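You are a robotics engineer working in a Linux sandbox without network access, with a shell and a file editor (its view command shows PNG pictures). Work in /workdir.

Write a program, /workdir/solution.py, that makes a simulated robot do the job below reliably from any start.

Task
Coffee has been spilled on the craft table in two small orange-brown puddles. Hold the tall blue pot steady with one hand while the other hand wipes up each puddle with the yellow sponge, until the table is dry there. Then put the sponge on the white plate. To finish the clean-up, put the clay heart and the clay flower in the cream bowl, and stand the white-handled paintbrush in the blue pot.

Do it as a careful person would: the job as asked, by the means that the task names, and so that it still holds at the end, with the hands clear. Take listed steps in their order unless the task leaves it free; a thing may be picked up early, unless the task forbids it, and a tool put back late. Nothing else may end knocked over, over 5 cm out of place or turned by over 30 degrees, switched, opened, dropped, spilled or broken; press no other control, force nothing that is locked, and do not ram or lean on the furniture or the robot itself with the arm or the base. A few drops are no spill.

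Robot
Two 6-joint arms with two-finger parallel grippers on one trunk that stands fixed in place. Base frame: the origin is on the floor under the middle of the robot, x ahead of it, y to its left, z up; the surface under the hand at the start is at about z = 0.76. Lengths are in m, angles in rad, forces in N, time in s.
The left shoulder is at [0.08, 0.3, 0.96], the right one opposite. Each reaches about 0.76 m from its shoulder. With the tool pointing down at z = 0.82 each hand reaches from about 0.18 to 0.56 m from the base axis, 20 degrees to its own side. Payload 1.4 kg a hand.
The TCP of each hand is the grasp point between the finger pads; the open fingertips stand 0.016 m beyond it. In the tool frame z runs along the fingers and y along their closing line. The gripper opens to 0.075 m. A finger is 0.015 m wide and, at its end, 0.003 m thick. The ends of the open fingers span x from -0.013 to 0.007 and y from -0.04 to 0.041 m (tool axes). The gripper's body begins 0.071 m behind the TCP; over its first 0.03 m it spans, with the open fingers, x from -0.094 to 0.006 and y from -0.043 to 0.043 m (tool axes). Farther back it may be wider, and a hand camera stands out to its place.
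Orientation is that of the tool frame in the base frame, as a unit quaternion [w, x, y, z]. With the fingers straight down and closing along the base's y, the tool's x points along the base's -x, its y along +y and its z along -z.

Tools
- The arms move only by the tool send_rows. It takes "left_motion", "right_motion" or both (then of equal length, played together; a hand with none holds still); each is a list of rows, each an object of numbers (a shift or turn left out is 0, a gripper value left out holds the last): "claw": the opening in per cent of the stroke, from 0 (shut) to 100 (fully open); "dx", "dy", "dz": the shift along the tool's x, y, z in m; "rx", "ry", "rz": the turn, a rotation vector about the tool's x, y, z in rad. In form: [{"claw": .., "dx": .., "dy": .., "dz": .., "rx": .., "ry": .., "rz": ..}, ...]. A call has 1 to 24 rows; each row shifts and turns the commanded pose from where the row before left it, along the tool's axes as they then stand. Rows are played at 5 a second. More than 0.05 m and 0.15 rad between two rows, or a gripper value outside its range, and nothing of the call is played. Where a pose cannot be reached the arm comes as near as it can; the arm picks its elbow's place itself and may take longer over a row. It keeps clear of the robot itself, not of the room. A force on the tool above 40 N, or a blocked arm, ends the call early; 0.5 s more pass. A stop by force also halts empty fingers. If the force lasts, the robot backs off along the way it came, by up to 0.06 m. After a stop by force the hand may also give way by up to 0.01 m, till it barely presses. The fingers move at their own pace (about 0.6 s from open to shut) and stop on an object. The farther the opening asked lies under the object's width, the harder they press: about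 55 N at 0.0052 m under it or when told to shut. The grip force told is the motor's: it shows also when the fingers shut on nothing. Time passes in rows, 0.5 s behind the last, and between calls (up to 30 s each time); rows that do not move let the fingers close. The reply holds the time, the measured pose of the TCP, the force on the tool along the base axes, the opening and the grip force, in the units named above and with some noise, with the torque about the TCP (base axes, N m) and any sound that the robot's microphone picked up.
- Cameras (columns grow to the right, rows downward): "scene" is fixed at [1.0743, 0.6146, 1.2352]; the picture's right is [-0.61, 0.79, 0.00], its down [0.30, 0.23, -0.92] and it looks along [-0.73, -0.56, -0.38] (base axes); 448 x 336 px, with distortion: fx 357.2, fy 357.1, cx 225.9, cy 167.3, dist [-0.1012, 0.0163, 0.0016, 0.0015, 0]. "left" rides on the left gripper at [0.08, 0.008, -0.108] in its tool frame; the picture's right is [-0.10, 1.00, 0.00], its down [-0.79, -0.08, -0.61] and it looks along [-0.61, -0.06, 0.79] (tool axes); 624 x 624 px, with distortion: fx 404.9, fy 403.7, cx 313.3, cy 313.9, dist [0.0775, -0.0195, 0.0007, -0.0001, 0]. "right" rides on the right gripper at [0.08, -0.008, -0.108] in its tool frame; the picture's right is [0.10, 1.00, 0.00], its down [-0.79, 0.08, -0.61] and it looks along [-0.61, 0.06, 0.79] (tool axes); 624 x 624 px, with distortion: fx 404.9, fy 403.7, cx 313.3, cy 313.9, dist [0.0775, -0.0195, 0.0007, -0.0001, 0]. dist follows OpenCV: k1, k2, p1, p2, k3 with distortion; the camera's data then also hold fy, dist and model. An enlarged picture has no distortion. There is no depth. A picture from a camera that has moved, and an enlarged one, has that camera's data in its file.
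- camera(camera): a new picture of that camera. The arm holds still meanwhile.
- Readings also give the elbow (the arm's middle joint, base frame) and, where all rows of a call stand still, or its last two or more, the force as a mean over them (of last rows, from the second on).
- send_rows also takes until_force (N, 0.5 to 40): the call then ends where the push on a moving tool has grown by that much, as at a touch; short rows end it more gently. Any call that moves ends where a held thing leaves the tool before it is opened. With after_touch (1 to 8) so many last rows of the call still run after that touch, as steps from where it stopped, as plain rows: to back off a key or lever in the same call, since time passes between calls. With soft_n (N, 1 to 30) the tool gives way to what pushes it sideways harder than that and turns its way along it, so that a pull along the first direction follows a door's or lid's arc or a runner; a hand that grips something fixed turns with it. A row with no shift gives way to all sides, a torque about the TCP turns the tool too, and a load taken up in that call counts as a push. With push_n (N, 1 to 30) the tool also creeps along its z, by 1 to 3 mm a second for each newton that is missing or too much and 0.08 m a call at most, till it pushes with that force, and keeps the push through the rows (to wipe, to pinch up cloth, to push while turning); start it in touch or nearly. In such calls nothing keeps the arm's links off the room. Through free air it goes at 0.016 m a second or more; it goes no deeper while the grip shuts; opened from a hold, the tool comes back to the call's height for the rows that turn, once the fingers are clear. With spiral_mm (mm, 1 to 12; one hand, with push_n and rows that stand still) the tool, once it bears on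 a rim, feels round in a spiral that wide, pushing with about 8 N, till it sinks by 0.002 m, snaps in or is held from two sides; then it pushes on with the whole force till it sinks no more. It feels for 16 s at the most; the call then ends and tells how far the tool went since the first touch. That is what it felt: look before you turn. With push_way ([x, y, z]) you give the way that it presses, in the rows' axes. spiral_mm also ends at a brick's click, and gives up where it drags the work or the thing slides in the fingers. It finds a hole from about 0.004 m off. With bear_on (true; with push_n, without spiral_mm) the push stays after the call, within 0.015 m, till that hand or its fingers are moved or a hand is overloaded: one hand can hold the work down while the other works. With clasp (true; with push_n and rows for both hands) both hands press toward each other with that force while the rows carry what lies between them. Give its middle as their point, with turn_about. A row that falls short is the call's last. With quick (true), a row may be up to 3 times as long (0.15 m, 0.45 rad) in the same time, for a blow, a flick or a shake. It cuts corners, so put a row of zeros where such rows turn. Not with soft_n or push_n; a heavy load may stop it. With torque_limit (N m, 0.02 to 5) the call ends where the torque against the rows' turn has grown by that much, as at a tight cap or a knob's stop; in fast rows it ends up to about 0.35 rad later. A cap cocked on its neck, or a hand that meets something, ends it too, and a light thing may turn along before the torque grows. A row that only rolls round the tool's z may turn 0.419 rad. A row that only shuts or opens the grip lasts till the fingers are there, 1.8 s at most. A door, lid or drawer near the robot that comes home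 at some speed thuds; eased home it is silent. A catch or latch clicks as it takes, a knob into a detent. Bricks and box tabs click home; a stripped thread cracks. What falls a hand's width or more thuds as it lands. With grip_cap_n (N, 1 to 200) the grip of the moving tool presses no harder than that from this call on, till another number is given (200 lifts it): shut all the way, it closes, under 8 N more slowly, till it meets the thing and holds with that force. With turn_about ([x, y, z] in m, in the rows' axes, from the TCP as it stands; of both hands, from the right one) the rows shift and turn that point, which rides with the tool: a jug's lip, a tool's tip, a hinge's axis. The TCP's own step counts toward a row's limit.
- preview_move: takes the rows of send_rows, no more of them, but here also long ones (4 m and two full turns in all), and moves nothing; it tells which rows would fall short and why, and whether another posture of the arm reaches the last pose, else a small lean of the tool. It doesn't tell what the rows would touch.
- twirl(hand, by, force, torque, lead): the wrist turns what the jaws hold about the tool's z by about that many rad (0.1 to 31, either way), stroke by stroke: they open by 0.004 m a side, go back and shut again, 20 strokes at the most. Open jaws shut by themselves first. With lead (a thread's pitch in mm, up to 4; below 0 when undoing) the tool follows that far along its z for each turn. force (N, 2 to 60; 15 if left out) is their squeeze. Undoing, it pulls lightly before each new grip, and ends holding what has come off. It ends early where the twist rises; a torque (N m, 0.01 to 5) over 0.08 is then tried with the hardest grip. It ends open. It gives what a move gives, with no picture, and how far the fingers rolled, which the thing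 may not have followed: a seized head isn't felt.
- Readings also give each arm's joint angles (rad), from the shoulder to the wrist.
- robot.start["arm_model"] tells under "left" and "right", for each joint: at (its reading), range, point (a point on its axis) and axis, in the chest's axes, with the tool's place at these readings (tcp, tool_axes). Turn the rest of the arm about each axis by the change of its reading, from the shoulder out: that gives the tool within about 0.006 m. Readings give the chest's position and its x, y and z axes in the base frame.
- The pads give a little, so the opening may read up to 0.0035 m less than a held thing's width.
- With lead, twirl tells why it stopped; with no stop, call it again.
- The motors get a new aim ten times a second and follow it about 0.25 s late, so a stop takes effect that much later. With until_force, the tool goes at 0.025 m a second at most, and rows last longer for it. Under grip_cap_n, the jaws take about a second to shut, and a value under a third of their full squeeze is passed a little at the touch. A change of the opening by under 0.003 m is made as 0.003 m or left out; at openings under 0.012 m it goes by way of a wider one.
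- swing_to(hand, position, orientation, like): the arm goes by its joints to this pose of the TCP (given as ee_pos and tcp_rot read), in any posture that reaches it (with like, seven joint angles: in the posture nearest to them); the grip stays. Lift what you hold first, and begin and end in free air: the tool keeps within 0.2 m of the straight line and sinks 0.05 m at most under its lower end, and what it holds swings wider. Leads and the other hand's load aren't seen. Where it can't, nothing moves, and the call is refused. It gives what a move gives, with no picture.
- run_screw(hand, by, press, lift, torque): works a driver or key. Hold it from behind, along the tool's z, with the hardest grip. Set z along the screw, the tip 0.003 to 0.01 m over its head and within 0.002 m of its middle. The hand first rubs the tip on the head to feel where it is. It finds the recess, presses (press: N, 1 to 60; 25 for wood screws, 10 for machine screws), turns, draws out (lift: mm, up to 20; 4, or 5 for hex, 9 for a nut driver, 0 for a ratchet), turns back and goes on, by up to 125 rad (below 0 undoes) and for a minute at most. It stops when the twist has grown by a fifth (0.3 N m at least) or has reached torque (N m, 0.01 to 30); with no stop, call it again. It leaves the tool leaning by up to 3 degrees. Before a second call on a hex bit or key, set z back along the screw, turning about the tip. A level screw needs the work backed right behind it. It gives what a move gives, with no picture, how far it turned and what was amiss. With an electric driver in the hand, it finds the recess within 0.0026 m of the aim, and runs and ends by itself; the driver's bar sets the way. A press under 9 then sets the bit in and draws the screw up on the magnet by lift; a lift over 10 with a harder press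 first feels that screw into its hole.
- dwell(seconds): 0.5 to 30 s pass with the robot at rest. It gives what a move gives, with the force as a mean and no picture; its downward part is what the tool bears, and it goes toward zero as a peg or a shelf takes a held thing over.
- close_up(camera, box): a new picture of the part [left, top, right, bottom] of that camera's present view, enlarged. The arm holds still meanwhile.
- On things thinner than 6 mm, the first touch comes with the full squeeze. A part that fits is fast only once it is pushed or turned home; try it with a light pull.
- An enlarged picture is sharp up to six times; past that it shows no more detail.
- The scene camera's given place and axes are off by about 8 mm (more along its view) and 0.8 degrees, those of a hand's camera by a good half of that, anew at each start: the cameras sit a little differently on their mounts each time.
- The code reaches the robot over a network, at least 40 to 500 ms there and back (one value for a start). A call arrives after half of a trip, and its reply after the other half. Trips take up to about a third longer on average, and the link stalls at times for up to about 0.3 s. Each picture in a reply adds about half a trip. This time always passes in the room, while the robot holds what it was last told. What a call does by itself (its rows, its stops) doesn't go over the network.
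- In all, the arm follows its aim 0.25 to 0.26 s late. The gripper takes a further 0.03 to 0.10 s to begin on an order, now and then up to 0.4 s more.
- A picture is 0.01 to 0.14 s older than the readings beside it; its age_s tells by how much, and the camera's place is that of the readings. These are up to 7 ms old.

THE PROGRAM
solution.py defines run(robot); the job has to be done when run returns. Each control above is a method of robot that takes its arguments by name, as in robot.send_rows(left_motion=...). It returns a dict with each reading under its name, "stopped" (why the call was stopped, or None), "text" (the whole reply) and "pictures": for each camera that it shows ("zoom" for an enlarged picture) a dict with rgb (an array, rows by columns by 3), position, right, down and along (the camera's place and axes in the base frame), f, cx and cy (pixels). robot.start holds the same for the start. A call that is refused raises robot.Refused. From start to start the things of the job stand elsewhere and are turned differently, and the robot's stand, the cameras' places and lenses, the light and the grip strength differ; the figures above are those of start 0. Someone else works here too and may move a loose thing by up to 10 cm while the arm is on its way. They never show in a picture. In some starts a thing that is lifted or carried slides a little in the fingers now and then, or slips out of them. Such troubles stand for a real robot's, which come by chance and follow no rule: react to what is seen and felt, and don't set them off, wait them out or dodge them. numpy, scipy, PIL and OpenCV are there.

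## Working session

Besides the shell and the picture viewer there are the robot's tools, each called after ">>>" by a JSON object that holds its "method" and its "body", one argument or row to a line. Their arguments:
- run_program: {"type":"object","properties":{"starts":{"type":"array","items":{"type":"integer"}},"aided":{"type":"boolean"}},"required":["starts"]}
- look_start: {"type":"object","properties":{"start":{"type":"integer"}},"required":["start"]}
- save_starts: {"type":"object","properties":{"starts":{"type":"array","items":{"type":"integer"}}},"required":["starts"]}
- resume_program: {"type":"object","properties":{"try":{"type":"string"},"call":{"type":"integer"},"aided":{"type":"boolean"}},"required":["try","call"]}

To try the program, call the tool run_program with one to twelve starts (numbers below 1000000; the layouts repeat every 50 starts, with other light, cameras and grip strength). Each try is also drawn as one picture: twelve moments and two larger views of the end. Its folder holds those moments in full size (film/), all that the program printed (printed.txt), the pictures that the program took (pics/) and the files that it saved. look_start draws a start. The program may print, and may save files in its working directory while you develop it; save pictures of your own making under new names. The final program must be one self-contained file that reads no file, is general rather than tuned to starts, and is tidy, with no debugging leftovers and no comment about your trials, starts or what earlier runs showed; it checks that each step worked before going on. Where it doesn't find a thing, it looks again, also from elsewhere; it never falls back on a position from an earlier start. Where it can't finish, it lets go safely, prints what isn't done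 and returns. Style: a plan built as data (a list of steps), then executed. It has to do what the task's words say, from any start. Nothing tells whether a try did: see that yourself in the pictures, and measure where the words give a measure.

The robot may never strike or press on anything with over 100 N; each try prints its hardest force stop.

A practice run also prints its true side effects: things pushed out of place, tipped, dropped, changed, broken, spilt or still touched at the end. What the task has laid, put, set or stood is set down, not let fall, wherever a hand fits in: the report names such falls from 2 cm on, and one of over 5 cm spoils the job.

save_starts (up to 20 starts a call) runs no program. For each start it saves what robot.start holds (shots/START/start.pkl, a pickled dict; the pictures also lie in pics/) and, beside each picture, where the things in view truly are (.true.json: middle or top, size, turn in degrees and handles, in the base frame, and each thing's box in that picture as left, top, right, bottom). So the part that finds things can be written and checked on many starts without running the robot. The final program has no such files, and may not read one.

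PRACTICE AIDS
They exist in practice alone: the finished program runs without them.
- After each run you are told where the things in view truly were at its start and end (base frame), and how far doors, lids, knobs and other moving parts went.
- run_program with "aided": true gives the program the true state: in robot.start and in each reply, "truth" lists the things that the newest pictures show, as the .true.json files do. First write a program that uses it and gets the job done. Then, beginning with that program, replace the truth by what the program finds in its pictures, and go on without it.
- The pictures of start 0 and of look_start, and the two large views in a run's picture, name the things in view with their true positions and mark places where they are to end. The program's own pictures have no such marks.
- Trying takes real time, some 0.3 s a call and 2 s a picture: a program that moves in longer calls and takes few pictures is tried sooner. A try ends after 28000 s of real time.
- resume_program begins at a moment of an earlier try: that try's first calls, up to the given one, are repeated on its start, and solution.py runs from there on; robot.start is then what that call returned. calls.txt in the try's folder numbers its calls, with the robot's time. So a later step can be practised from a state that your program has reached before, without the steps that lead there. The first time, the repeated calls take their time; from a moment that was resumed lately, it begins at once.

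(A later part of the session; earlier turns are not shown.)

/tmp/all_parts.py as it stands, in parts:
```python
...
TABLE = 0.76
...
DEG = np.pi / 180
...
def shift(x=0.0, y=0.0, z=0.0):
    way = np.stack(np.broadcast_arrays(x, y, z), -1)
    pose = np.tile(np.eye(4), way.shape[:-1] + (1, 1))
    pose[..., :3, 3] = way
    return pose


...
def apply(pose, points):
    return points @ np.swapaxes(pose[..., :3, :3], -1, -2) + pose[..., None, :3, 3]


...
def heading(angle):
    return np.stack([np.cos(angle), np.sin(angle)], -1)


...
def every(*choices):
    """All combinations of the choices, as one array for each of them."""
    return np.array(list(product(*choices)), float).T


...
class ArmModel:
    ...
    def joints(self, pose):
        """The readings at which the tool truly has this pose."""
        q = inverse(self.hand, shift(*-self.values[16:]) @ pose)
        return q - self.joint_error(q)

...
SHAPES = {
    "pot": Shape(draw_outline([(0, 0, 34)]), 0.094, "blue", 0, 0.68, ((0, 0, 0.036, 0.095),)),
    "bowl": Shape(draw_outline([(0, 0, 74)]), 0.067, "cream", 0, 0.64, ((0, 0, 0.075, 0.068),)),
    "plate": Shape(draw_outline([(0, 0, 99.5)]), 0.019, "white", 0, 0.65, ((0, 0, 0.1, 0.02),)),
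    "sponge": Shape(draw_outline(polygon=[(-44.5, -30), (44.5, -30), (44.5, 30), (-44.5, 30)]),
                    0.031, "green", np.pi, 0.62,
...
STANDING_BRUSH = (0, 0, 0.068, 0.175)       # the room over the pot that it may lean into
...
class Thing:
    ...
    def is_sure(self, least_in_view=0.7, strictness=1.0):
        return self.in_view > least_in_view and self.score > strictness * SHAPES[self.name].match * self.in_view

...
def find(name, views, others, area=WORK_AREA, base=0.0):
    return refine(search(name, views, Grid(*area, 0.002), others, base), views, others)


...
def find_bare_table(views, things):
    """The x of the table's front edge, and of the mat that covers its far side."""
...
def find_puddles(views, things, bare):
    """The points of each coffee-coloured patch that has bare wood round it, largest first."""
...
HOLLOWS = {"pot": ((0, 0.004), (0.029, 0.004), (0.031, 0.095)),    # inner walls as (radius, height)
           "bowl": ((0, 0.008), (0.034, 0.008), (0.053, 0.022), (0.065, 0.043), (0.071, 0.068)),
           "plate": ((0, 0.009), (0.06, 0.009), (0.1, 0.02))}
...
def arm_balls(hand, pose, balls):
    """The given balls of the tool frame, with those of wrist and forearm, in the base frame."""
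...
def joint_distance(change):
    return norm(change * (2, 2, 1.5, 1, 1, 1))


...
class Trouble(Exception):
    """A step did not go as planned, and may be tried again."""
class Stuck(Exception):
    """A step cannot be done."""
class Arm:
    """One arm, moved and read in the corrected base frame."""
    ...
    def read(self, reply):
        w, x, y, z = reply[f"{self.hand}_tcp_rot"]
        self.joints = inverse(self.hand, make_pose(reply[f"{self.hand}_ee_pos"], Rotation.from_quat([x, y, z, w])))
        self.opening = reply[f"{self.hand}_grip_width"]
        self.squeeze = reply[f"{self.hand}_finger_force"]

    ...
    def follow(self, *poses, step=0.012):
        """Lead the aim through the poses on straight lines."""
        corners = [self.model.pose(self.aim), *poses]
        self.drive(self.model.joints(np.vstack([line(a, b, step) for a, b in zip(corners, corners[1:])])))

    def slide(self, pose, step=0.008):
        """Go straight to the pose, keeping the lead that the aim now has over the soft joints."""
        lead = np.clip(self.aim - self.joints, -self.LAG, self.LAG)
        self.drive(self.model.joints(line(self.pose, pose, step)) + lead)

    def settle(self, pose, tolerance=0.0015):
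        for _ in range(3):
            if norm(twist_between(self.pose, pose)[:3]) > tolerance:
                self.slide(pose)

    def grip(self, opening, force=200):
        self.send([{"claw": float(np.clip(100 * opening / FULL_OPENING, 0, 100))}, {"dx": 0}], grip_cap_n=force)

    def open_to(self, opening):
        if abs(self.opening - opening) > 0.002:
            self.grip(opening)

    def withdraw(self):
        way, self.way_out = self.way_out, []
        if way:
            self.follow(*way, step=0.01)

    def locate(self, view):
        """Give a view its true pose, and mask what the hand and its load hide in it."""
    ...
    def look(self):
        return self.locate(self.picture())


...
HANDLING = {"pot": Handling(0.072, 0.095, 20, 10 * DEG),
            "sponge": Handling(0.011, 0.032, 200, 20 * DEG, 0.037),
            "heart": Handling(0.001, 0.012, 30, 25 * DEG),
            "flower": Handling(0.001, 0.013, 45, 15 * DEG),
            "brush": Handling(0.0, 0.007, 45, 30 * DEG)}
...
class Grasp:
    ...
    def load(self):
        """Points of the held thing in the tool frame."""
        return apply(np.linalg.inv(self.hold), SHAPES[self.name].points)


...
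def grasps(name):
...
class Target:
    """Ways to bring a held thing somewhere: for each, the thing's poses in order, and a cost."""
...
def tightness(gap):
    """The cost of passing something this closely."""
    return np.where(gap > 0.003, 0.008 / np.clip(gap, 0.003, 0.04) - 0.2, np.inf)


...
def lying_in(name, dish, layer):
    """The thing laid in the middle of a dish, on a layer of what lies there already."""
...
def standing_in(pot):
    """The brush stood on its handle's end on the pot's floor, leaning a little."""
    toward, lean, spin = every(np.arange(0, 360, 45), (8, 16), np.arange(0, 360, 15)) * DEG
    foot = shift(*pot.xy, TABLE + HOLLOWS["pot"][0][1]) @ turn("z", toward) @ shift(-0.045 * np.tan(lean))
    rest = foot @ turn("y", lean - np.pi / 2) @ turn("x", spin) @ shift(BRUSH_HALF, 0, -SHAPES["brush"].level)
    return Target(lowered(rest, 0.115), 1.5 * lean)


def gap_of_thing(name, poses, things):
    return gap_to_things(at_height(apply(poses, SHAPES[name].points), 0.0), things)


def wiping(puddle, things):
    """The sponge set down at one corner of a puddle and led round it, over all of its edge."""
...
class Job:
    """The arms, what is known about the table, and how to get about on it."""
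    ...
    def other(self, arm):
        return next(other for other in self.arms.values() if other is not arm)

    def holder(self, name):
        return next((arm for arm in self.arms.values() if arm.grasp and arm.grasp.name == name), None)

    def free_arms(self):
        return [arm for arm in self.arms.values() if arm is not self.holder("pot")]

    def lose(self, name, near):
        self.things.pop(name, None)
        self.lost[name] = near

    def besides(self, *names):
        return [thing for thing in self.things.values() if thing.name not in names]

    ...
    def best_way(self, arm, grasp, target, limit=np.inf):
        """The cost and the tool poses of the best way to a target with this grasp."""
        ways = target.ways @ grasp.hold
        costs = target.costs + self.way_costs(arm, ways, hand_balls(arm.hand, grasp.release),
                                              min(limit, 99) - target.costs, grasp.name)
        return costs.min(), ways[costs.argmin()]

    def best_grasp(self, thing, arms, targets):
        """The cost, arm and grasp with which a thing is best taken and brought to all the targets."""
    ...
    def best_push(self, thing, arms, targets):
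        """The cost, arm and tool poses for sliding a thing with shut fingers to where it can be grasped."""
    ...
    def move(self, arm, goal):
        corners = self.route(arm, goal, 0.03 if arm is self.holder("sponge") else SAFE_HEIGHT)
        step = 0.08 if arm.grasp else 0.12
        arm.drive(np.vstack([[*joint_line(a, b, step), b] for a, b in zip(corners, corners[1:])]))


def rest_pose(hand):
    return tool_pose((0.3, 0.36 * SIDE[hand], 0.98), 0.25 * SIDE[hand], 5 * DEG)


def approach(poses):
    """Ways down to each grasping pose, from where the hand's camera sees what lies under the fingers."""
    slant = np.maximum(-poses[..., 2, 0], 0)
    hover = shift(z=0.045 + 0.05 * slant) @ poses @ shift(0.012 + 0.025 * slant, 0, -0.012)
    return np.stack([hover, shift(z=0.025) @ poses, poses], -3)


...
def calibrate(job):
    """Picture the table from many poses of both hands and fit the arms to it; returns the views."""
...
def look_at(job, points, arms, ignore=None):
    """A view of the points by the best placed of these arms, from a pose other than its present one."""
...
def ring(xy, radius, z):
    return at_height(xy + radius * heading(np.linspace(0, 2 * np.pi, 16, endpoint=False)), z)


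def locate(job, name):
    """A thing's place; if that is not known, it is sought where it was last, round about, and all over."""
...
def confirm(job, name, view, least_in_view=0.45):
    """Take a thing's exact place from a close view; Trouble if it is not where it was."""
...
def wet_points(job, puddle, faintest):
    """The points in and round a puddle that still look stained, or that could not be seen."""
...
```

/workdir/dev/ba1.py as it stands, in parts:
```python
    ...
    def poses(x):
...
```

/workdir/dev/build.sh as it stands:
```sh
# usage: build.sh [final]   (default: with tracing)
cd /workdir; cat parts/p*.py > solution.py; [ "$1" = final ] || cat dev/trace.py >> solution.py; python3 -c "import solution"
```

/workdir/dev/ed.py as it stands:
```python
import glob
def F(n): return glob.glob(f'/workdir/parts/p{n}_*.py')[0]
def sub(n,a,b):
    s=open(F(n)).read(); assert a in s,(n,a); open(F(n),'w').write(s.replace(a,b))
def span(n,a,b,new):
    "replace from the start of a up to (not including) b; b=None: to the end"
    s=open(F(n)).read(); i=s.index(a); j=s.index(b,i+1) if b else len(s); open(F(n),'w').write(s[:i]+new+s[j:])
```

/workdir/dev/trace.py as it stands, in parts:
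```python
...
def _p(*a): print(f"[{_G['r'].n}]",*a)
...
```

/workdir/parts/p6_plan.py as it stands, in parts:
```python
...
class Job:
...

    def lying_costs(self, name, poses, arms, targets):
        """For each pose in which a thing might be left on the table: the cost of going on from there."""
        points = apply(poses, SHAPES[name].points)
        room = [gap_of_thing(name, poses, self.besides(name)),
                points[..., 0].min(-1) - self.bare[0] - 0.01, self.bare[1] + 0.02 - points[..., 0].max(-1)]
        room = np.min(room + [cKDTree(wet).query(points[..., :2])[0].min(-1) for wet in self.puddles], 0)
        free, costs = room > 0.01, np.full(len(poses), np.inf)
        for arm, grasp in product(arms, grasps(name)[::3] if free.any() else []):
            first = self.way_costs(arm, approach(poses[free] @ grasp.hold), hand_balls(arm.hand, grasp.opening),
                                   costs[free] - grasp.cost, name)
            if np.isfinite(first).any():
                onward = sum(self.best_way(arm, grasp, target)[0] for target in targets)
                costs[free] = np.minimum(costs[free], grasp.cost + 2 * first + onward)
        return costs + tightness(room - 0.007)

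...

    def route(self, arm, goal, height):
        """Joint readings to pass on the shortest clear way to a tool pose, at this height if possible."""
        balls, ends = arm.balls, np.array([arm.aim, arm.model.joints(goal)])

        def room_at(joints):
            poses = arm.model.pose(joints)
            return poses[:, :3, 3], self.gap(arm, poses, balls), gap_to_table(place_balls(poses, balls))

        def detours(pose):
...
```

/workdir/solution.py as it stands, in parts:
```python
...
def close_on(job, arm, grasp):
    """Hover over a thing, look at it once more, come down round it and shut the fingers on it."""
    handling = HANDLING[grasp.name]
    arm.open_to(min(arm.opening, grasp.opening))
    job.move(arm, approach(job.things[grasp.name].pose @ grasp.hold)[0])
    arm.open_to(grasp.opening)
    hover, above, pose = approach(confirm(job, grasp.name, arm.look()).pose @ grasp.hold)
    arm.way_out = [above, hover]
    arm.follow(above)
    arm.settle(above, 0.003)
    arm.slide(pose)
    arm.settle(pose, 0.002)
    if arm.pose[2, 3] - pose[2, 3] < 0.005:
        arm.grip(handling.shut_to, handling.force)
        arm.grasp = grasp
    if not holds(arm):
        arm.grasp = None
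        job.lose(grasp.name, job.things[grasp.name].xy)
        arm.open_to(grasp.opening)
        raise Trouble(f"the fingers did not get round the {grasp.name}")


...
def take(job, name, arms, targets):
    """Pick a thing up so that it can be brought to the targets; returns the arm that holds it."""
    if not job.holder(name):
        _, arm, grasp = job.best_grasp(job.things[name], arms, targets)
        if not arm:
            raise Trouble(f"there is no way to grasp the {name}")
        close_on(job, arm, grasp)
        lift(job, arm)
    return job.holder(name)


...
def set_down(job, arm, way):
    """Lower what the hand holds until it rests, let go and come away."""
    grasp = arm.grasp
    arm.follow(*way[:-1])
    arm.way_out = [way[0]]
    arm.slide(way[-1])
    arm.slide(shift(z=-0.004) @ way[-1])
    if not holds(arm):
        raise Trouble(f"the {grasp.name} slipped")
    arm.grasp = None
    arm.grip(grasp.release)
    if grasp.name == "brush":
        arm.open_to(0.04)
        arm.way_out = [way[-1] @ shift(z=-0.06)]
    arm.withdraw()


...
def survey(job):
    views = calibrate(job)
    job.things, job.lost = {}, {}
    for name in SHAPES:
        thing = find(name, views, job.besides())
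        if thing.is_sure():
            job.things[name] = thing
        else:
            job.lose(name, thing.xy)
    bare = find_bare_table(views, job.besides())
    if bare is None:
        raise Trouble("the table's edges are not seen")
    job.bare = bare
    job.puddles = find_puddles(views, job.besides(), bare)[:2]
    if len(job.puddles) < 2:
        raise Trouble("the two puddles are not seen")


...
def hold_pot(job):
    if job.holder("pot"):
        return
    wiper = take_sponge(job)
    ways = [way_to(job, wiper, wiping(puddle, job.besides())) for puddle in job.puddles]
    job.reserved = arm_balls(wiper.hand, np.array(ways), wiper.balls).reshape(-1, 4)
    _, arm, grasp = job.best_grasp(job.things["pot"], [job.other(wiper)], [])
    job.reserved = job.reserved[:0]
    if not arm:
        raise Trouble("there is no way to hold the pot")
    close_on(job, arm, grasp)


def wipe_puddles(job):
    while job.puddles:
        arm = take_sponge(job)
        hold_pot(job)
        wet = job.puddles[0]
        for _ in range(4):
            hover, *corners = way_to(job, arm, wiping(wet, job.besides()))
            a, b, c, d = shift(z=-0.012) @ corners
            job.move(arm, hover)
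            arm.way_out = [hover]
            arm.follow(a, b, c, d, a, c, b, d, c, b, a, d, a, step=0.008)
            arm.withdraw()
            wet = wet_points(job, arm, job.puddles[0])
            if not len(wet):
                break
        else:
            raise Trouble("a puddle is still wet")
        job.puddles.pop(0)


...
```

```bash
cd /workdir/dev && python3 - <<'E'
from ed import *
span(6,"    def lying_costs(","        for arm, grasp in product(arms, grasps(name)[::3]",'''    def room_for(self, name, poses):
        """How much bare, dry table a thing has round it at each of these poses."""
        points = apply(poses, SHAPES[name].points)
        room = [gap_of_thing(name, poses, self.besides(name)),
                points[..., 0].min(-1) - self.bare[0] - 0.01, self.bare[1] + 0.02 - points[..., 0].max(-1)]
        return np.min(room + [cKDTree(wet).query(points[..., :2])[0].min(-1) for wet in self.puddles], 0)

    def lying_costs(self, name, poses, arms, targets):
        """For each pose in which a thing might be left on the table: the cost of going on from there."""
        room = self.room_for(name, poses)
        free, costs = room > 0.01, np.full(len(poses), np.inf)
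''')
sub(6,"    def route(self",'''    def pot_aside(self, thing, arms, targets):
        """The pot slid a little way, so that a thing close to it can be grasped."""
        pot = self.things["pot"]
        toward, length = every(np.arange(0, 360, 30) * DEG, (0.018, 0.035))
        places = self.pot_home + length[:, None] * heading(toward)
        ways = shift(*np.linspace((0, 0), places - pot.xy, 3).T) @ pot.pose
        costs = 100 * length + tightness(self.room_for("pot", ways[:, 1:]).min(1))
        for k in np.flatnonzero(np.isfinite(costs)):
            self.things["pot"] = replace(pot, xy=places[k])
            costs[k] += self.best_grasp(thing, arms, targets)[0]
        self.things["pot"] = pot
        return Target(ways, costs)

    def route(self''')
E
cat > ../parts/p8_steps.py <<'E'
# ------------------------------------------------------------------------ handling

DESTINATION = {"sponge": "plate", "heart": "bowl", "flower": "bowl", "brush": "pot"}


def destination(job, name):
    place = locate(job, DESTINATION[name])
    if name == "brush":
        return standing_in(place)
    return lying_in(name, place, sum(SHAPES[other].level for other in job.put_away
                                     if DESTINATION[other] == place.name))


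def holds(arm):
    """Whether the fingers still feel what they have taken."""
    return bool(arm.grasp) and arm.squeeze > 2 and arm.opening > 0.0025


def close_on(job, arm, grasp):
    """Hover over a thing, look at it once more, come down round it and shut the fingers on it."""
    handling = HANDLING[grasp.name]
    arm.open_to(min(arm.opening, grasp.opening))
    job.move(arm, approach(job.things[grasp.name].pose @ grasp.hold)[0])
    arm.open_to(grasp.opening)
    way = approach(confirm(job, grasp.name, arm.look()).pose @ grasp.hold)
    hover, above, pose = way
    arm.way_out = [above, hover]
    arm.follow(above)
    arm.settle(above, 0.003)
    arm.slide(pose)
    arm.settle(pose, 0.002)
    if arm.pose[2, 3] - pose[2, 3] < 0.005:
        arm.grip(handling.shut_to, handling.force)
        arm.grasp = grasp
    if not holds(arm) or abs(arm.opening - (handling.shut_to or grasp.width)) > 0.008:
        arm.grasp = None
        job.lose(grasp.name, job.things[grasp.name].xy)
        arm.open_to(grasp.opening)
        raise Trouble(f"the fingers did not get round the {grasp.name}")


def pick_up(job, arm, grasp):
    close_on(job, arm, grasp)
    del job.things[grasp.name]
    arm.withdraw()
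    if not holds(arm):
        raise Trouble(f"the {grasp.name} did not come up")


def way_to(job, arm, target):
    cost, way = job.best_way(arm, arm.grasp, target)
    if not np.isfinite(cost):
        name = arm.grasp.name
        let_go(job)
        raise Trouble(f"the {name} cannot be brought there in this grasp")
    return way


def set_down(job, arm, way):
    """Lower what the hand holds until it rests, let go and come away."""
    grasp = arm.grasp
    arm.way_out = [way[0]]
    arm.follow(*way[:-1])
    for depth in np.arange(0, 0.026, 0.005):
        goal = shift(z=-depth) @ way[-1]
        arm.slide(goal)
        if depth and arm.pose[2, 3] - goal[2, 3] > 0.003:
            break
    if not holds(arm):
        raise Trouble(f"the {grasp.name} slipped")
    arm.grasp = None
    job.lose(grasp.name, (arm.pose @ np.linalg.inv(grasp.hold))[:2, 3])
    arm.grip(grasp.release)
    if (arm.pose @ np.linalg.inv(grasp.hold))[2, 0] > 0.7:      # a standing thing is left sideways
        arm.open_to(0.04)
        arm.way_out = [way[-1] @ shift(z=-0.06)]
    arm.withdraw()


def park(job, arm, target):
    cost, way = job.best_way(arm, arm.grasp, target)
    if not np.isfinite(cost):
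        raise Stuck(f"there is no room to put the {arm.grasp.name} down")
    job.move(arm, way[0])
    set_down(job, arm, way)


def release_pot(job):
    arm = job.holder("pot")
    if arm:
        opening, arm.grasp = arm.grasp.opening, None
        arm.grip(opening)
        arm.withdraw()


def rest(job, arm):
    if joint_distance(arm.model.joints(rest_pose(arm.hand)) - arm.aim) > 0.05:
        job.move(arm, rest_pose(arm.hand))


def rearrange(job, thing, arms, targets):
    """Make a thing graspable: lay it elsewhere, or push it clear, or else ease the pot away from it."""
    release_pot(job)
    clear_hands(job)
    parking = job.parking(thing.name, arms, targets)
    _, arm, grasp = job.best_grasp(thing, job.free_arms(), [parking])
    if arm:
        pick_up(job, arm, grasp)
        park(job, arm, parking)
        return
    _, arm, way = job.best_push(thing, arms, targets)
    if arm:
        arm.open_to(0.0)
        job.move(arm, way[0])
        arm.way_out = [way[-2], way[-2] @ np.linalg.inv(way[2]) @ way[0]]
        job.lose(thing.name, thing.xy + (way[-1] - way[2])[:2, 3])
        arm.follow(way[1])
        arm.settle(way[2], 0.002)
        arm.slide(way[-1], 0.005)
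        arm.withdraw()
        return
    aside = job.pot_aside(thing, arms, targets)
    _, arm, grasp = job.best_grasp(job.things["pot"], job.free_arms(), [aside])
    if not arm:
        raise Stuck(f"there is no way to grasp the {thing.name}")
    close_on(job, arm, grasp)
    end = way_to(job, arm, aside)[-1]
    job.lose("pot", (end @ np.linalg.inv(grasp.hold))[:2, 3])
    arm.slide(shift(z=0.003) @ arm.pose)
    arm.slide(shift(z=0.003) @ end, 0.004)
    arm.slide(shift(z=-0.002) @ end)
    arm.way_out = list(approach(end)[1::-1])
    release_pot(job)
    locate(job, "pot")


def take(job, name, arms, targets):
    """Pick a thing up so that it can be brought to the targets; returns the arm that holds it."""
    for _ in range(5):
        if job.holder(name):
            return job.holder(name)
        thing = locate(job, name)
        _, arm, grasp = job.best_grasp(thing, arms, targets())
        if arm:
            pick_up(job, arm, grasp)
        else:
            rearrange(job, thing, arms, targets())
    raise Trouble(f"the {name} is hard to get at")


def lies_in_place(job, name):
    """Whether a thing that has been put away is seen there."""
    place = job.things[DESTINATION[name]]
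    floor = HOLLOWS[place.name][0][1]
    for _ in range(2):
        if name == "brush":
            view = look_at(job, ring(place.xy, 0.06, TABLE + 0.15), job.free_arms(), "pot")
        else:
            view = look_at(job, ring(place.xy, 0.05, TABLE + floor + 0.02), job.free_arms())
    return True


# --------------------------------------------------------------------------- steps

def survey(job):
    views = calibrate(job)
    job.things, job.lost = {}, {}
    for name in SHAPES:
        thing = find(name, views, job.besides())
        if thing.is_sure():
            job.things[name] = thing
        else:
            job.lose(name, thing.xy)
    bare = find_bare_table(views, job.besides())
    if bare is None:
        raise Trouble("the table's edges are not seen")
    job.bare = bare
    for name in SHAPES:
        locate(job, name)
    job.pot_home = job.things["pot"].xy
    job.puddles = find_puddles(views, job.besides(), bare)[:2]
    if len(job.puddles) < 2:
        raise Trouble("the two puddles are not seen")


def take_sponge(job):
    def targets():
        return [*(wiping(puddle, job.besides("sponge")) for puddle in job.puddles), destination(job, "sponge")]

    hand = "left" if job.puddles[0][:, 1].mean() > locate(job, "pot").xy[1] else "right"
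    return take(job, "sponge", [job.arms[hand]], targets)


def hold_pot(job):
    wiper = take_sponge(job)
    if job.holder("pot"):
        return
    ways = [way_to(job, wiper, wiping(puddle, job.besides())) for puddle in job.puddles]
    job.reserved = arm_balls(wiper.hand, np.array(ways), wiper.balls).reshape(-1, 4)
    _, arm, grasp = job.best_grasp(job.things["pot"], [job.other(wiper)], [])
    job.reserved = job.reserved[:0]
    if not arm:
        raise Stuck("there is no way to hold the pot")
    close_on(job, arm, grasp)
    job.pot_home = job.things["pot"].xy


def wipe_puddles(job):
    while job.puddles:
        wet = job.puddles[0]
        for faintest in (0.05, 0.08, 0.12, 0.12):
            recover(job)
            hold_pot(job)
            arm = job.holder("sponge")
            hover, *corners = way_to(job, arm, wiping(wet, job.besides()))
            a, b, c, d = shift(z=-0.012) @ corners
            job.move(arm, hover)
            arm.way_out = [hover]
            arm.follow(a, b, c, d, a, c, b, d, c, b, a, d, a, step=0.008)
            arm.withdraw()
            wet = wet_points(job, job.puddles[0], faintest)
            if not len(wet):
                break
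        else:
            raise Trouble("a puddle is still wet")
        job.puddles.pop(0)


def put_away(job, name):
    arm = take(job, name, job.free_arms(), lambda: [destination(job, name)])
    rest(job, job.other(arm))
    job.move(arm, way_to(job, arm, destination(job, name))[0])
    if name == "brush":
        arm.look()
        points = np.vstack([job.things["pot"].rim, apply(arm.pose, arm.grasp.load[::4])])
        confirm(job, "pot", look_at(job, points, [job.other(arm)], "pot"))
    else:
        confirm(job, DESTINATION[name], arm.look(), 0.2)
    set_down(job, arm, way_to(job, arm, destination(job, name)))
    if name == "brush":
        job.things["pot"].contents = (STANDING_BRUSH,)
    if not lies_in_place(job, name):
        raise Trouble(f"the {name} is not seen in its place")
    del job.lost[name]
    job.put_away.append(name)
    rest(job, job.arms["left"])


def clear_hands(job):
    for arm in job.arms.values():
        rest(job, arm)


def let_go(job):
    release_pot(job)
    for arm in job.arms.values():
        if arm.grasp:
            rest(job, job.other(arm))
            park(job, arm, job.parking(arm.grasp.name, [arm], []))


def recover(job):
    """Note what has left the fingers, and come away from the table."""
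    for arm in job.arms.values():
        if arm.grasp:
            arm.read(job.robot.dwell(seconds=0.5))
            if not holds(arm):
                job.lose(arm.grasp.name, (arm.pose @ np.linalg.inv(arm.grasp.hold))[:2, 3])
                arm.grasp = None
    for arm in job.free_arms():
        arm.withdraw()


E
cat > ../parts/p9_run.py <<'E'
# ---------------------------------------------------------------------------- plan

@dataclass(frozen=True)
class Step:
    text: str
    action: callable
    arguments: tuple = ()
    needs: str = "look over the table"      # the step without which it is left out
    tries: int = 8


PLAN = [
    Step("look over the table", survey, needs="", tries=3),
    Step("take the sponge", take_sponge),
    Step("hold the pot steady", hold_pot, needs="take the sponge"),
    Step("wipe the puddles dry", wipe_puddles, needs="hold the pot steady"),
    Step("let go of the pot", release_pot),
    Step("put the sponge on the plate", put_away, ("sponge",)),
    Step("put the clay heart in the bowl", put_away, ("heart",)),
    Step("put the clay flower in the bowl", put_away, ("flower",)),
    Step("stand the paintbrush in the pot", put_away, ("brush",)),
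    Step("take the hands clear", clear_hands, needs=""),
]
AFTER_FAILURE = Step("put down what is held", let_go)


def carry_out(job, step):
    for _ in range(step.tries):
        try:
            recover(job)
            step.action(job, *step.arguments)
            return True
        except (Trouble, Stuck, job.robot.Refused) as trouble:
            print(f"{step.text}: {trouble}")
            if isinstance(trouble, Stuck):
                break
    return False


def run(robot):
    job, undone = Job(robot), []
    for step in PLAN:
        if step.needs in undone or not carry_out(job, step):
            undone.append(step.text)
            carry_out(job, AFTER_FAILURE)
    print("Not done: " + "; ".join(undone) if undone else "All done.")
E
cat >> trace.py <<'E'
_ra=rearrange
def rearrange(job,t,*a): _p('REARRANGE',t.name); _ra(job,t,*a)
_sl=Arm.slide
def _s(s,pose,*a,**k):
    _sl(s,pose,*a,**k)
    if s.grasp: _p('     slide miss',((s.pose-pose)[:3,3]*1e3).round(1))
Arm.slide=_s
E
sh build.sh
```

```text
(no output)
```

>>> {"method": "run_program", "body": {
  "starts": [5,16,22,28,18,1],
  "aided": true
}}

```text
start 5: the program ran to its end; ended at 630 s after 265 calls; force stops 0; side effects: none; picture: runs/013_start5/film.png
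truly, at the start (base frame, m): brush pot middle [0.468, -0.198, 0.808], turned -176.0 degrees; sponge middle [0.501, 0.108, 0.776]; side plate middle [0.462, 0.295, 0.77], turned -6.0 degrees; clay heart middle [0.64, -0.275, 0.766], turned 180.0 degrees; cereal bowl middle [0.562, -0.506, 0.794], turned -74.0 degrees; clay flower middle [0.601, -0.165, 0.777], turned 85.0 degrees; flat paintbrush middle [0.499, -0.297, 0.764], turned 153.0 degrees; brush pot top [0.468, -0.198, 0.764], turned -176.0 degrees
truly, at the end (base frame, m): brush pot middle [0.471, -0.196, 0.808], turned -179.0 degrees; sponge middle [0.497, 0.243, 0.79]; side plate middle [0.462, 0.295, 0.77], turned -6.0 degrees; cereal bowl middle [0.562, -0.506, 0.794], turned -74.0 degrees; clay flower middle [0.564, -0.505, 0.798], turned 40.0 degrees; flat paintbrush middle [0.484, -0.213, 0.845], turned -55.0 degrees; brush pot top [0.471, -0.196, 0.764], turned -179.0 degrees; right table drawer middle [0.579, -0.39, 0.653], slid to 0.0 (shut 0.0, open 0.33)
truly, parts that move: left table drawer slides from 0 (shut) to 330 (open) mm: 0 at the start, 0 to 0 on the way, 0 at the end; right table drawer slides from 0 (shut) to 330 (open) mm: 0 at the start, 0 to 0 on the way, 0 at the end; silver bottle flip lid turns from 0 (shut) to 150 (open) degrees: -0 at the start, -0 to -0 on the way, -0 at the end; raw sienna bottle flip lid turns from 0 (shut) to 150 (open) degrees: 0 at the start, 0 to 0 on the way, 0 at the end; golden yellow bottle flip lid turns from 0 (shut) to 150 (open) degrees: 0 at the start, 0 to 0 on the way, 0 at the end
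put the sponge on the plate: the plate is not seen where it was
put the sponge on the plate: the plate is not seen where it was
put the sponge on the plate: the plate is not seen where it was
put the sponge on the plate: the plate is not seen where it was
put the sponge on the plate: the plate is not seen where it was
put the sponge on the plate: the plate is not seen where it was
put the sponge on the plate: the plate is not seen where it was
put the sponge on the plate: the plate is not seen where it was
put the clay flower in the bowl: stopped in row 10 (right hand): the held thing left the tool; the commanded pose is now the measured one
Not done: put the sponge on the plate
cpu 46

start 16: the program ran to its end; ended at 447 s after 222 calls; force stops 0; side effects: sponge on the floor; sponge was dropped, not set down; picture: runs/013_start16/film.png
truly, at the start (base frame, m): brush pot middle [0.586, -0.099, 0.808], turned 167.0 degrees; sponge middle [0.545, 0.156, 0.776]; side plate middle [0.614, 0.373, 0.77], turned 64.0 degrees; clay heart middle [0.63, -0.274, 0.766], turned -139.0 degrees; cereal bowl middle [0.63, -0.413, 0.794], turned -78.0 degrees; clay flower middle [0.681, -0.13, 0.777], turned 180.0 degrees; flat paintbrush middle [0.446, -0.202, 0.764], turned -87.0 degrees; brush pot top [0.586, -0.099, 0.764], turned 167.0 degrees
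truly, at the end (base frame, m): brush pot middle [0.576, -0.091, 0.808], turned 164.0 degrees; side plate middle [0.614, 0.373, 0.77], turned 64.0 degrees; cereal bowl middle [0.631, -0.413, 0.794], turned -78.0 degrees; clay flower middle [0.637, -0.416, 0.798], turned 122.0 degrees; flat paintbrush middle [0.586, -0.072, 0.845], turned 57.0 degrees; brush pot top [0.576, -0.091, 0.764], turned 164.0 degrees
truly, parts that move: left table drawer slides from 0 (shut) to 330 (open) mm: 0 at the start, 0 to 0 on the way, 0 at the end; right table drawer slides from 0 (shut) to 330 (open) mm: 0 at the start, 0 to 0 on the way, 0 at the end; silver bottle flip lid turns from 0 (shut) to 150 (open) degrees: -0 at the start, -0 to -0 on the way, -0 at the end; raw sienna bottle flip lid turns from 0 (shut) to 150 (open) degrees: 0 at the start, 0 to 0 on the way, 0 at the end
hold the pot steady: the pot is not seen where it was
hold the pot steady: the sponge cannot be brought there in this grasp
hold the pot steady: stopped in row 2 (left hand): the held thing left the tool; the commanded pose is now the measured one
hold the pot steady: the sponge is not seen where it was
hold the pot steady: stopped in row 2 (left hand): the held thing left the tool; the commanded pose is now the measured one
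hold the pot steady: the sponge is not seen where it was
hold the pot steady: stopped in row 2 (left hand): the held thing left the tool; the commanded pose is now the measured one
hold the pot steady: the sponge is not seen where it was
put the sponge on the plate: the sponge is nowhere to be seen
Not done: hold the pot steady; wipe the puddles dry; put the sponge on the plate
cpu 56

start 22: the program ran to its end; ended at 387 s after 173 calls; force stops 0; side effects: none; picture: runs/013_start22/film.png
truly, at the start (base frame, m): brush pot middle [0.55, -0.171, 0.808], turned 103.0 degrees; sponge middle [0.553, 0.081, 0.776]; side plate middle [0.497, 0.314, 0.77], turned 82.0 degrees; clay heart middle [0.69, -0.275, 0.766], turned 180.0 degrees; cereal bowl middle [0.621, -0.415, 0.794], turned 16.0 degrees; clay flower middle [0.678, -0.139, 0.777], turned -139.0 degrees; flat paintbrush middle [0.475, -0.289, 0.764], turned -97.0 degrees; brush pot top [0.55, -0.171, 0.764], turned 103.0 degrees
truly, at the end (base frame, m): brush pot middle [0.551, -0.17, 0.808], turned 104.0 degrees; sponge middle [0.506, 0.32, 0.782]; side plate middle [0.497, 0.314, 0.77], turned 82.0 degrees; cereal bowl middle [0.621, -0.416, 0.794], turned 17.0 degrees; clay flower middle [0.618, -0.42, 0.798], turned -134.0 degrees; flat paintbrush middle [0.554, -0.149, 0.845], turned 92.0 degrees; brush pot top [0.551, -0.17, 0.764], turned 104.0 degrees
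truly, parts that move: left table drawer slides from 0 (shut) to 330 (open) mm: 0 at the start, 0 to 0 on the way, 0 at the end; right table drawer slides from 0 (shut) to 330 (open) mm: 0 at the start, 0 to 0 on the way, 0 at the end; silver bottle flip lid turns from 0 (shut) to 150 (open) degrees: -0 at the start, -0 to -0 on the way, -0 at the end; raw sienna bottle flip lid turns from 0 (shut) to 150 (open) degrees: 0 at the start, 0 to 0 on the way, 0 at the end
All done.
cpu 43

start 28: the program ran to its end; ended at 496 s after 205 calls; force stops 0; side effects: none; picture: runs/013_start28/film.png
truly, at the start (base frame, m): brush pot middle [0.534, -0.178, 0.808], turned 159.0 degrees; sponge middle [0.513, 0.094, 0.776]; side plate middle [0.547, 0.363, 0.77], turned 114.0 degrees; clay heart middle [0.596, -0.322, 0.766], turned -152.0 degrees; cereal bowl middle [0.571, -0.454, 0.794], turned 174.0 degrees; clay flower middle [0.631, -0.18, 0.777], turned 180.0 degrees; flat paintbrush middle [0.404, -0.286, 0.764], turned 70.0 degrees; brush pot top [0.534, -0.178, 0.764], turned 159.0 degrees
truly, at the end (base frame, m): brush pot middle [0.534, -0.178, 0.808], turned 159.0 degrees; sponge middle [0.55, 0.366, 0.782]; side plate middle [0.547, 0.363, 0.77], turned 114.0 degrees; cereal bowl middle [0.57, -0.456, 0.794], turned 173.0 degrees; clay flower middle [0.573, -0.463, 0.798], turned 149.0 degrees; flat paintbrush middle [0.548, -0.163, 0.845], turned 54.0 degrees; brush pot top [0.534, -0.178, 0.764], turned 159.0 degrees; right table drawer middle [0.579, -0.39, 0.653], slid to 0.0 (shut 0.0, open 0.33)
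truly, parts that move: left table drawer slides from 0 (shut) to 330 (open) mm: 0 at the start, 0 to 0 on the way, 0 at the end; right table drawer slides from 0 (shut) to 330 (open) mm: 0 at the start, 0 to 0 on the way, 0 at the end; silver bottle flip lid turns from 0 (shut) to 150 (open) degrees: -0 at the start, -0 to -0 on the way, -0 at the end; raw sienna bottle flip lid turns from 0 (shut) to 150 (open) degrees: 0 at the start, 0 to 0 on the way, 0 at the end; snow white bottle flip lid turns from 0 (shut) to 150 (open) degrees: -0 at the start, -0 to -0 on the way, -0 at the end
take the sponge: the sponge is not seen where it was
take the sponge: the sponge is not seen where it was
take the sponge: the sponge is not seen where it was
take the sponge: the sponge is not seen where it was
take the sponge: the sponge is not seen where it was
take the sponge: the sponge is not seen where it was
take the sponge: the sponge is not seen where it was
take the sponge: the sponge is not seen where it was
put the clay heart in the bowl: the fingers did not get round the heart
Not done: take the sponge; hold the pot steady; wipe the puddles dry
cpu 72

start 18: the program ran to its end; ended at 1986 s after 974 calls; force stops 0; side effects: none; picture: runs/013_start18/film.png
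truly, at the start (base frame, m): brush pot middle [0.507, -0.073, 0.808], turned 69.0 degrees; sponge middle [0.492, 0.183, 0.776]; side plate middle [0.544, 0.421, 0.77], turned 11.0 degrees; clay heart middle [0.592, -0.185, 0.766], turned 9.0 degrees; cereal bowl middle [0.588, -0.353, 0.794], turned -75.0 degrees; clay flower middle [0.625, -0.015, 0.777], turned 69.0 degrees; flat paintbrush middle [0.423, -0.267, 0.764], turned 97.0 degrees; brush pot top [0.507, -0.073, 0.764], turned 69.0 degrees
truly, at the end (base frame, m): brush pot middle [0.505, -0.073, 0.808], turned 73.0 degrees; sponge middle [0.536, 0.423, 0.782]; side plate middle [0.544, 0.421, 0.77], turned 11.0 degrees; clay heart middle [0.596, -0.351, 0.774], turned 69.0 degrees; cereal bowl middle [0.588, -0.353, 0.794], turned -75.0 degrees; clay flower middle [0.453, 0.059, 0.777], turned 87.0 degrees; flat paintbrush middle [0.526, -0.075, 0.845], turned -11.0 degrees; brush pot top [0.505, -0.073, 0.764], turned 73.0 degrees; fine paintbrush middle [0.48, -0.683, 0.764], turned -89.0 degrees; red paint dish middle [0.6, -0.58, 0.773], turned 180.0 degrees; right table drawer middle [0.579, -0.29, 0.653], slid to 0.0 (shut 0.0, open 0.33)
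truly, parts that move: left table drawer slides from 0 (shut) to 330 (open) mm: 0 at the start, 0 to 0 on the way, 0 at the end; right table drawer slides from 0 (shut) to 330 (open) mm: 0 at the start, 0 to 0 on the way, 0 at the end; silver bottle flip lid turns from 0 (shut) to 150 (open) degrees: -0 at the start, -0 to -0 on the way, -0 at the end; raw sienna bottle flip lid turns from 0 (shut) to 150 (open) degrees: 0 at the start, 0 to 0 on the way, 0 at the end
put the clay flower in the bowl: the flower is hard to get at
put the clay flower in the bowl: the flower is hard to get at
put the clay flower in the bowl: the flower is hard to get at
put the clay flower in the bowl: the flower is hard to get at
put the clay flower in the bowl: the flower is hard to get at
put the clay flower in the bowl: the flower is hard to get at
put the clay flower in the bowl: the flower is hard to get at
put the clay flower in the bowl: the flower is hard to get at
Not done: put the clay flower in the bowl
cpu 344

start 1: the program ran to its end; ended at 384 s after 169 calls; force stops 0; side effects: none; picture: runs/013_start1/film.png
truly, at the start (base frame, m): brush pot middle [0.469, -0.256, 0.808], turned -110.0 degrees; sponge middle [0.498, 0.09, 0.776]; side plate middle [0.544, 0.375, 0.77], turned -92.0 degrees; clay heart middle [0.64, -0.275, 0.766], turned 180.0 degrees; cereal bowl middle [0.467, -0.471, 0.794], turned 133.0 degrees; clay flower middle [0.613, -0.138, 0.777], turned -165.0 degrees; flat paintbrush middle [0.417, -0.33, 0.764], turned 179.0 degrees; brush pot top [0.469, -0.256, 0.764], turned -110.0 degrees
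truly, at the end (base frame, m): brush pot middle [0.471, -0.256, 0.808], turned -112.0 degrees; sponge middle [0.551, 0.383, 0.782]; side plate middle [0.544, 0.375, 0.77], turned -92.0 degrees; clay heart middle [0.467, -0.469, 0.774], turned -112.0 degrees; cereal bowl middle [0.467, -0.471, 0.794], turned 134.0 degrees; clay flower middle [0.469, -0.474, 0.798], turned 135.0 degrees; flat paintbrush middle [0.462, -0.237, 0.845], turned 114.0 degrees; brush pot top [0.471, -0.256, 0.764], turned -112.0 degrees; right table drawer middle [0.579, -0.39, 0.653], slid to 0.0 (shut 0.0, open 0.33)
truly, parts that move: left table drawer slides from 0 (shut) to 330 (open) mm: 0 at the start, 0 to 0 on the way, 0 at the end; right table drawer slides from 0 (shut) to 330 (open) mm: 0 at the start, 0 to 0 on the way, 0 at the end; silver bottle flip lid turns from 0 (shut) to 150 (open) degrees: -0 at the start, -0 to -0 on the way, -0 at the end; raw sienna bottle flip lid turns from 0 (shut) to 150 (open) degrees: 0 at the start, 0 to 0 on the way, 0 at the end
All done.
cpu 37
```

```bash
cd /workdir; grep -v "slide miss" runs/013_start5/trace.txt | sed -n '9,200p' | cut -c1-150
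```

```text
[28]    see brush(0.494,-0.298,152) s0.96 v1.00
[28] puddles [(951, [0.488, -0.03]), (747, [0.596, 0.04])] [0.348 0.658]
[28] STEP take the sponge
[28] grasp sponge left w60 tilt40 c0.2 [-0.005  0.   ]
[30]    see sponge(0.502,0.109,35) s0.78 v0.99
[30]    see sponge(0.502,0.109,35) s0.77 v0.99
[34]    held w38.5 F7.6
[35]    inhand sponge [4. 1. 3.] tilt None 1 w 0.0383 at [0.474 0.094 0.829]
[35] STEP hold the pot steady
[36] grasp pot right w5 tilt10 c0.0 [-0.013 -0.031]
[39]    see pot(0.467,-0.196,0) s1.08 v0.89
[39]    see pot(0.467,-0.196,0) s1.08 v0.89
[44]    held w7.5 F25.5
[44] STEP wipe the puddles dry
[51]    inhand sponge [ 1.  4. -2.] tilt None 3 w 0.0385 at [ 0.521 -0.04   0.777]
[52]    inhand sponge [-1. -3.  2.] tilt None 4 w 0.0383 at [ 0.512 -0.022  0.777]
[55]    inhand sponge [ 4. -2.  4.] tilt None 1 w 0.0383 at [ 0.445 -0.029  0.789]
[58]    inhand sponge [-1. -2.  3.] tilt None 53 w 0.0383 at [ 0.493 -0.049  0.962]
[61]    wet 0
[65]    inhand sponge [ 3. -3.  1.] tilt None 1 w 0.0383 at [0.566 0.018 0.804]
[66]    inhand sponge [ 0.  4. -1.] tilt None 2 w 0.0383 at [0.622 0.044 0.777]
[70]    inhand sponge [3. 0. 2.] tilt None 2 w 0.0383 at [0.568 0.026 0.787]
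[74]    inhand sponge [ 4. -3.  5.] tilt None 26 w 0.0383 at [0.455 0.063 0.907]
[75]    inhand sponge [-0. -2.  2.] tilt None 44 w 0.0383 at [0.567 0.041 0.948]
[77]    wet 0
[77] STEP let go of the pot
[81] STEP put the sponge on the plate
[85]    inhand sponge [ 5. -3.  1.] tilt None 1 w 0.0383 at [0.457 0.292 0.81 ]
[86]    see plate(0.471,0.295,0) s0.71 v0.19
[86]    see plate(0.470,0.295,0) s0.71 v0.19
put the sponge on the plate: the plate is not seen where it was
[90]    see plate(0.462,0.296,0) s0.69 v1.00
[92]    see plate(0.473,0.295,0) s0.71 v0.19
[92]    see plate(0.475,0.296,0) s0.71 v0.19
put the sponge on the plate: the plate is not seen where it was
[98]    see plate(0.462,0.296,0) s0.69 v1.00
[100]    see plate(0.471,0.295,0) s0.70 v0.19
[100]    see plate(0.475,0.295,0) s0.70 v0.19
put the sponge on the plate: the plate is not seen where it was
[106]    see plate(0.463,0.296,0) s0.69 v1.00
[108]    see plate(0.472,0.294,0) s0.71 v0.19
[108]    see plate(0.476,0.295,0) s0.71 v0.19
put the sponge on the plate: the plate is not seen where it was
[114]    see plate(0.463,0.296,0) s0.69 v1.00
[116]    see plate(0.472,0.295,0) s0.72 v0.19
[116]    see plate(0.477,0.295,0) s0.72 v0.20
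put the sponge on the plate: the plate is not seen where it was
[122]    see plate(0.462,0.297,0) s0.68 v1.00
[124]    see plate(0.473,0.295,0) s0.71 v0.19
[124]    see plate(0.477,0.296,0) s0.71 v0.20
put the sponge on the plate: the plate is not seen where it was
[130]    see plate(0.463,0.296,0) s0.69 v1.00
[132]    see plate(0.468,0.294,0) s0.75 v0.17
[132]    see plate(0.477,0.295,0) s0.71 v0.20
put the sponge on the plate: the plate is not seen where it was
[138]    see plate(0.463,0.297,0) s0.68 v1.00
[140]    see plate(0.473,0.295,0) s0.70 v0.19
[140]    see plate(0.478,0.295,0) s0.70 v0.20
put the sponge on the plate: the plate is not seen where it was
[140] STEP put down what is held
[144]    inhand sponge [ 2. -3.  5.] tilt None 10 w 0.0383 at [0.465 0.264 0.832]
[147]    inhand sponge [-1. -2. -0.] tilt None 2 w 0.0383 at [0.506 0.239 0.787]
[150]    TRUTH moved sponge [0.507 0.24  0.788] [0.497 0.243 0.79 ] None None
[150]    TRUTH moved plate [0.464 0.293 0.777] [0.462 0.295 0.77 ] -6.0 0
[150] STEP put the clay heart in the bowl
[150] grasp heart right w53 tilt30 c2.2 [ 0.011 -0.001]
[153]    see heart(0.633,-0.276,179) s0.90 v1.00
[153]    see heart(0.633,-0.277,179) s0.90 v1.00
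[160]    held w53.7 F31.6
[161]    inhand heart [-5.  2.  3.] tilt 1 1 w 0.0537 at [ 0.616 -0.275  0.826]
[166]    see bowl(0.557,-0.509,0) s0.88 v0.63
[166]    see bowl(0.557,-0.509,0) s0.88 v0.63
[170]    TRUTH moved heart [ 0.57  -0.51   0.782] [ 0.562 -0.506  0.774] -173.0 0
[175] STEP put the clay flower in the bowl
[175] grasp flower right w52 tilt35 c1.3 [ 0.015 -0.011]
[178]    see flower(0.598,-0.165,85) s0.59 v1.00
[178]    see flower(0.598,-0.165,86) s0.59 v1.00
[184]    held w53.5 F41.8
[185]    inhand flower [17.  3. 56.] tilt 0 1 w 0.0134 at [ 0.593 -0.174  0.777]
put the clay flower in the bowl: stopped in row 10 (right hand): the held thing left the tool; the commanded pose is now the measured one
[188]    see flower(0.591,-0.174,98) s0.75 v1.00
[188] grasp flower right w52 tilt40 c1.4 [ 0.015 -0.011]
[191]    see flower(0.590,-0.177,98) s0.65 v0.97
[191]    see flower(0.590,-0.177,98) s0.66 v0.97
[199]    held w53.0 F42.3
[200]    inhand flower [0. 0. 3.] tilt 2 2 w 0.053 at [ 0.578 -0.204  0.827]
[203]    see bowl(0.563,-0.506,0) s0.85 v0.36
[203]    see bowl(0.563,-0.506,0) s0.85 v0.36
[212] STEP stand the paintbrush in the pot
[212] REARRANGE brush
[213] grasp brush right w7 tilt-5 c0.1 [ 0.021 -0.   ]
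[216]    see brush(0.493,-0.297,153) s0.96 v1.00
[216]    see brush(0.493,-0.297,153) s0.96 v1.00
[223]    held w6.2 F48.8
[224]    inhand brush [-4.  1.  4.] tilt 1 0 w 0.0062 at [ 0.486 -0.295  0.811]
[225]    inhand brush [1. 3. 6.] tilt 1 1 w 0.0062 at [ 0.455 -0.397  0.844]
[234]    see brush(0.450,-0.415,64) s0.85 v1.00
[234] grasp brush right w7 tilt0 c0.1 [0.033 0.   ]
[237]    see brush(0.449,-0.415,63) s0.93 v0.78
[237]    see brush(0.449,-0.415,63) s0.93 v0.77
[246]    TRUTH moved brush [ 0.453 -0.418  0.764] [ 0.447 -0.416  0.764] 63.0 0
[246]    held w6.2 F49.1
[247]    inhand brush [ 0. -2.  4.] tilt 1 1 w 0.0062 at [ 0.44  -0.425  0.808]
[248]    inhand brush [5. 1. 2.] tilt 53 53 w 0.0062 at [ 0.485 -0.307  0.912]
[249]    inhand brush [ 8. -1. -1.] tilt 82 82 w 0.0062 at [ 0.47  -0.2    0.967]
[252]    see pot(0.469,-0.199,0) s0.98 v1.00
[252]    see pot(0.469,-0.199,0) s0.98 v1.00
[256]    TRUTH moved brush [ 0.476 -0.202  0.856] [ 0.484 -0.213  0.845] -55.0 65
[264] STEP take the hands clear
Not done: put the sponge on the plate
```

```bash
cd /workdir && grep -v "slide miss" runs/013_start16/trace.txt | sed -n '2,60p' | cut -c1-150
```

```text
[28] cal miss 1.3 views 14 14 ['left', 'right']
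[28]    see pot(0.586,-0.101,0) s1.04 v1.00
[28]    see bowl(0.627,-0.416,0) s0.80 v1.00
[28]    see plate(0.612,0.376,0) s1.03 v1.00
[28]    see sponge(0.544,0.158,113) s0.95 v1.00
[28]    see flower(0.677,-0.133,-178) s0.69 v0.98
[28]    see heart(0.626,-0.275,-139) s0.93 v1.00
[28]    see brush(0.445,-0.205,-87) s0.97 v1.00
[28] puddles [(917, [0.538, 0.021]), (880, [0.648, 0.092])] [0.398 0.712]
[28] STEP take the sponge
[28] grasp sponge left w60 tilt45 c0.3 [ 0.004 -0.   ]
[30]    see sponge(0.545,0.154,113) s0.61 v1.00
[30]    see sponge(0.545,0.154,112) s0.61 v1.00
[35]    held w38.0 F8.4
[36]    inhand sponge [ 3. -2.  2.] tilt None 0 w 0.038 at [0.533 0.181 0.835]
[36] STEP hold the pot steady
[37] grasp pot right w5 tilt30 c0.1 [-0.005 -0.033]
[39]    TRUTH moved pot [ 0.586 -0.099  0.808] [ 0.598 -0.04   0.808] 166.0 0
[40]    see pot(0.585,-0.112,0) s0.03 v1.00
[40]    see pot(0.598,-0.041,0) s1.04 v0.98
hold the pot steady: the pot is not seen where it was
[41]    TRUTH moved pot [ 0.599 -0.038  0.808] [ 0.6   -0.032  0.808] 165.0 0
[43]    see pot(0.602,-0.032,0) s0.94 v1.00
[49]    inhand sponge [ 2. -1. -3.] tilt None 1 w 0.038 at [0.503 0.179 0.777]
hold the pot steady: the sponge cannot be brought there in this grasp
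[53]    see sponge(0.502,0.182,-1) s0.86 v1.00
[53] REARRANGE sponge
[54] grasp pot right w5 tilt35 c0.2 [-0.026  0.02 ]
[56]    see pot(0.600,-0.033,0) s1.01 v1.00
[56]    see pot(0.600,-0.033,0) s1.01 v1.00
[62]    held w7.0 F23.0
[64]    TRUTH moved pot [ 0.599 -0.035  0.808] [ 0.573 -0.106  0.808] 161.0 1
[65]    TRUTH moved pot [ 0.573 -0.106  0.808] [ 0.572 -0.113  0.809] 161.0 2
[69]    see pot(0.573,-0.109,0) s1.09 v1.00
[69] grasp sponge left w60 tilt45 c0.3 [-0.004  0.   ]
[72]    see sponge(0.506,0.179,0) s0.61 v1.00
[72]    see sponge(0.506,0.179,0) s0.61 v1.00
hold the pot steady: stopped in row 2 (left hand): the held thing left the tool; the commanded pose is now the measured one
[78]    TRUTH moved sponge [0.505 0.175 0.777] [0.475 0.178 0.836] None None
[78] grasp sponge left w60 tilt45 c0.3 [-0.004  0.   ]
[80]    TRUTH moved sponge [0.475 0.178 0.836] [0.471 0.178 0.776] None None
[81]    see sponge(0.495,0.181,-1) s0.29 v1.00
[81]    see sponge(0.475,0.181,-2) s0.65 v0.96
hold the pot steady: the sponge is not seen where it was
[83]    see sponge(0.471,0.181,-2) s0.82 v1.00
[83] grasp sponge left w60 tilt45 c0.3 [-0.004  0.   ]
[85]    see sponge(0.477,0.183,-2) s0.56 v1.00
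[85]    see sponge(0.477,0.184,-1) s0.56 v1.00
hold the pot steady: stopped in row 2 (left hand): the held thing left the tool; the commanded pose is now the measured one
[91]    TRUTH moved sponge [0.473 0.18  0.777] [0.441 0.183 0.836] None None
[91] grasp sponge left w60 tilt45 c0.3 [-0.004  0.   ]
[93]    TRUTH moved sponge [0.441 0.183 0.836] [0.438 0.182 0.776] None None
[94]    see sponge(0.466,0.180,-0) s0.26 v1.00
[94]    see sponge(0.442,0.180,1) s0.63 v0.95
hold the pot steady: the sponge is not seen where it was
[96]    see sponge(0.437,0.181,0) s0.81 v1.00
[96] grasp sponge left w60 tilt45 c0.3 [-0.004  0.   ]
[98]    see sponge(0.445,0.188,-0) s0.54 v1.00
[98]    see sponge(0.445,0.188,0) s0.54 v1.00
```

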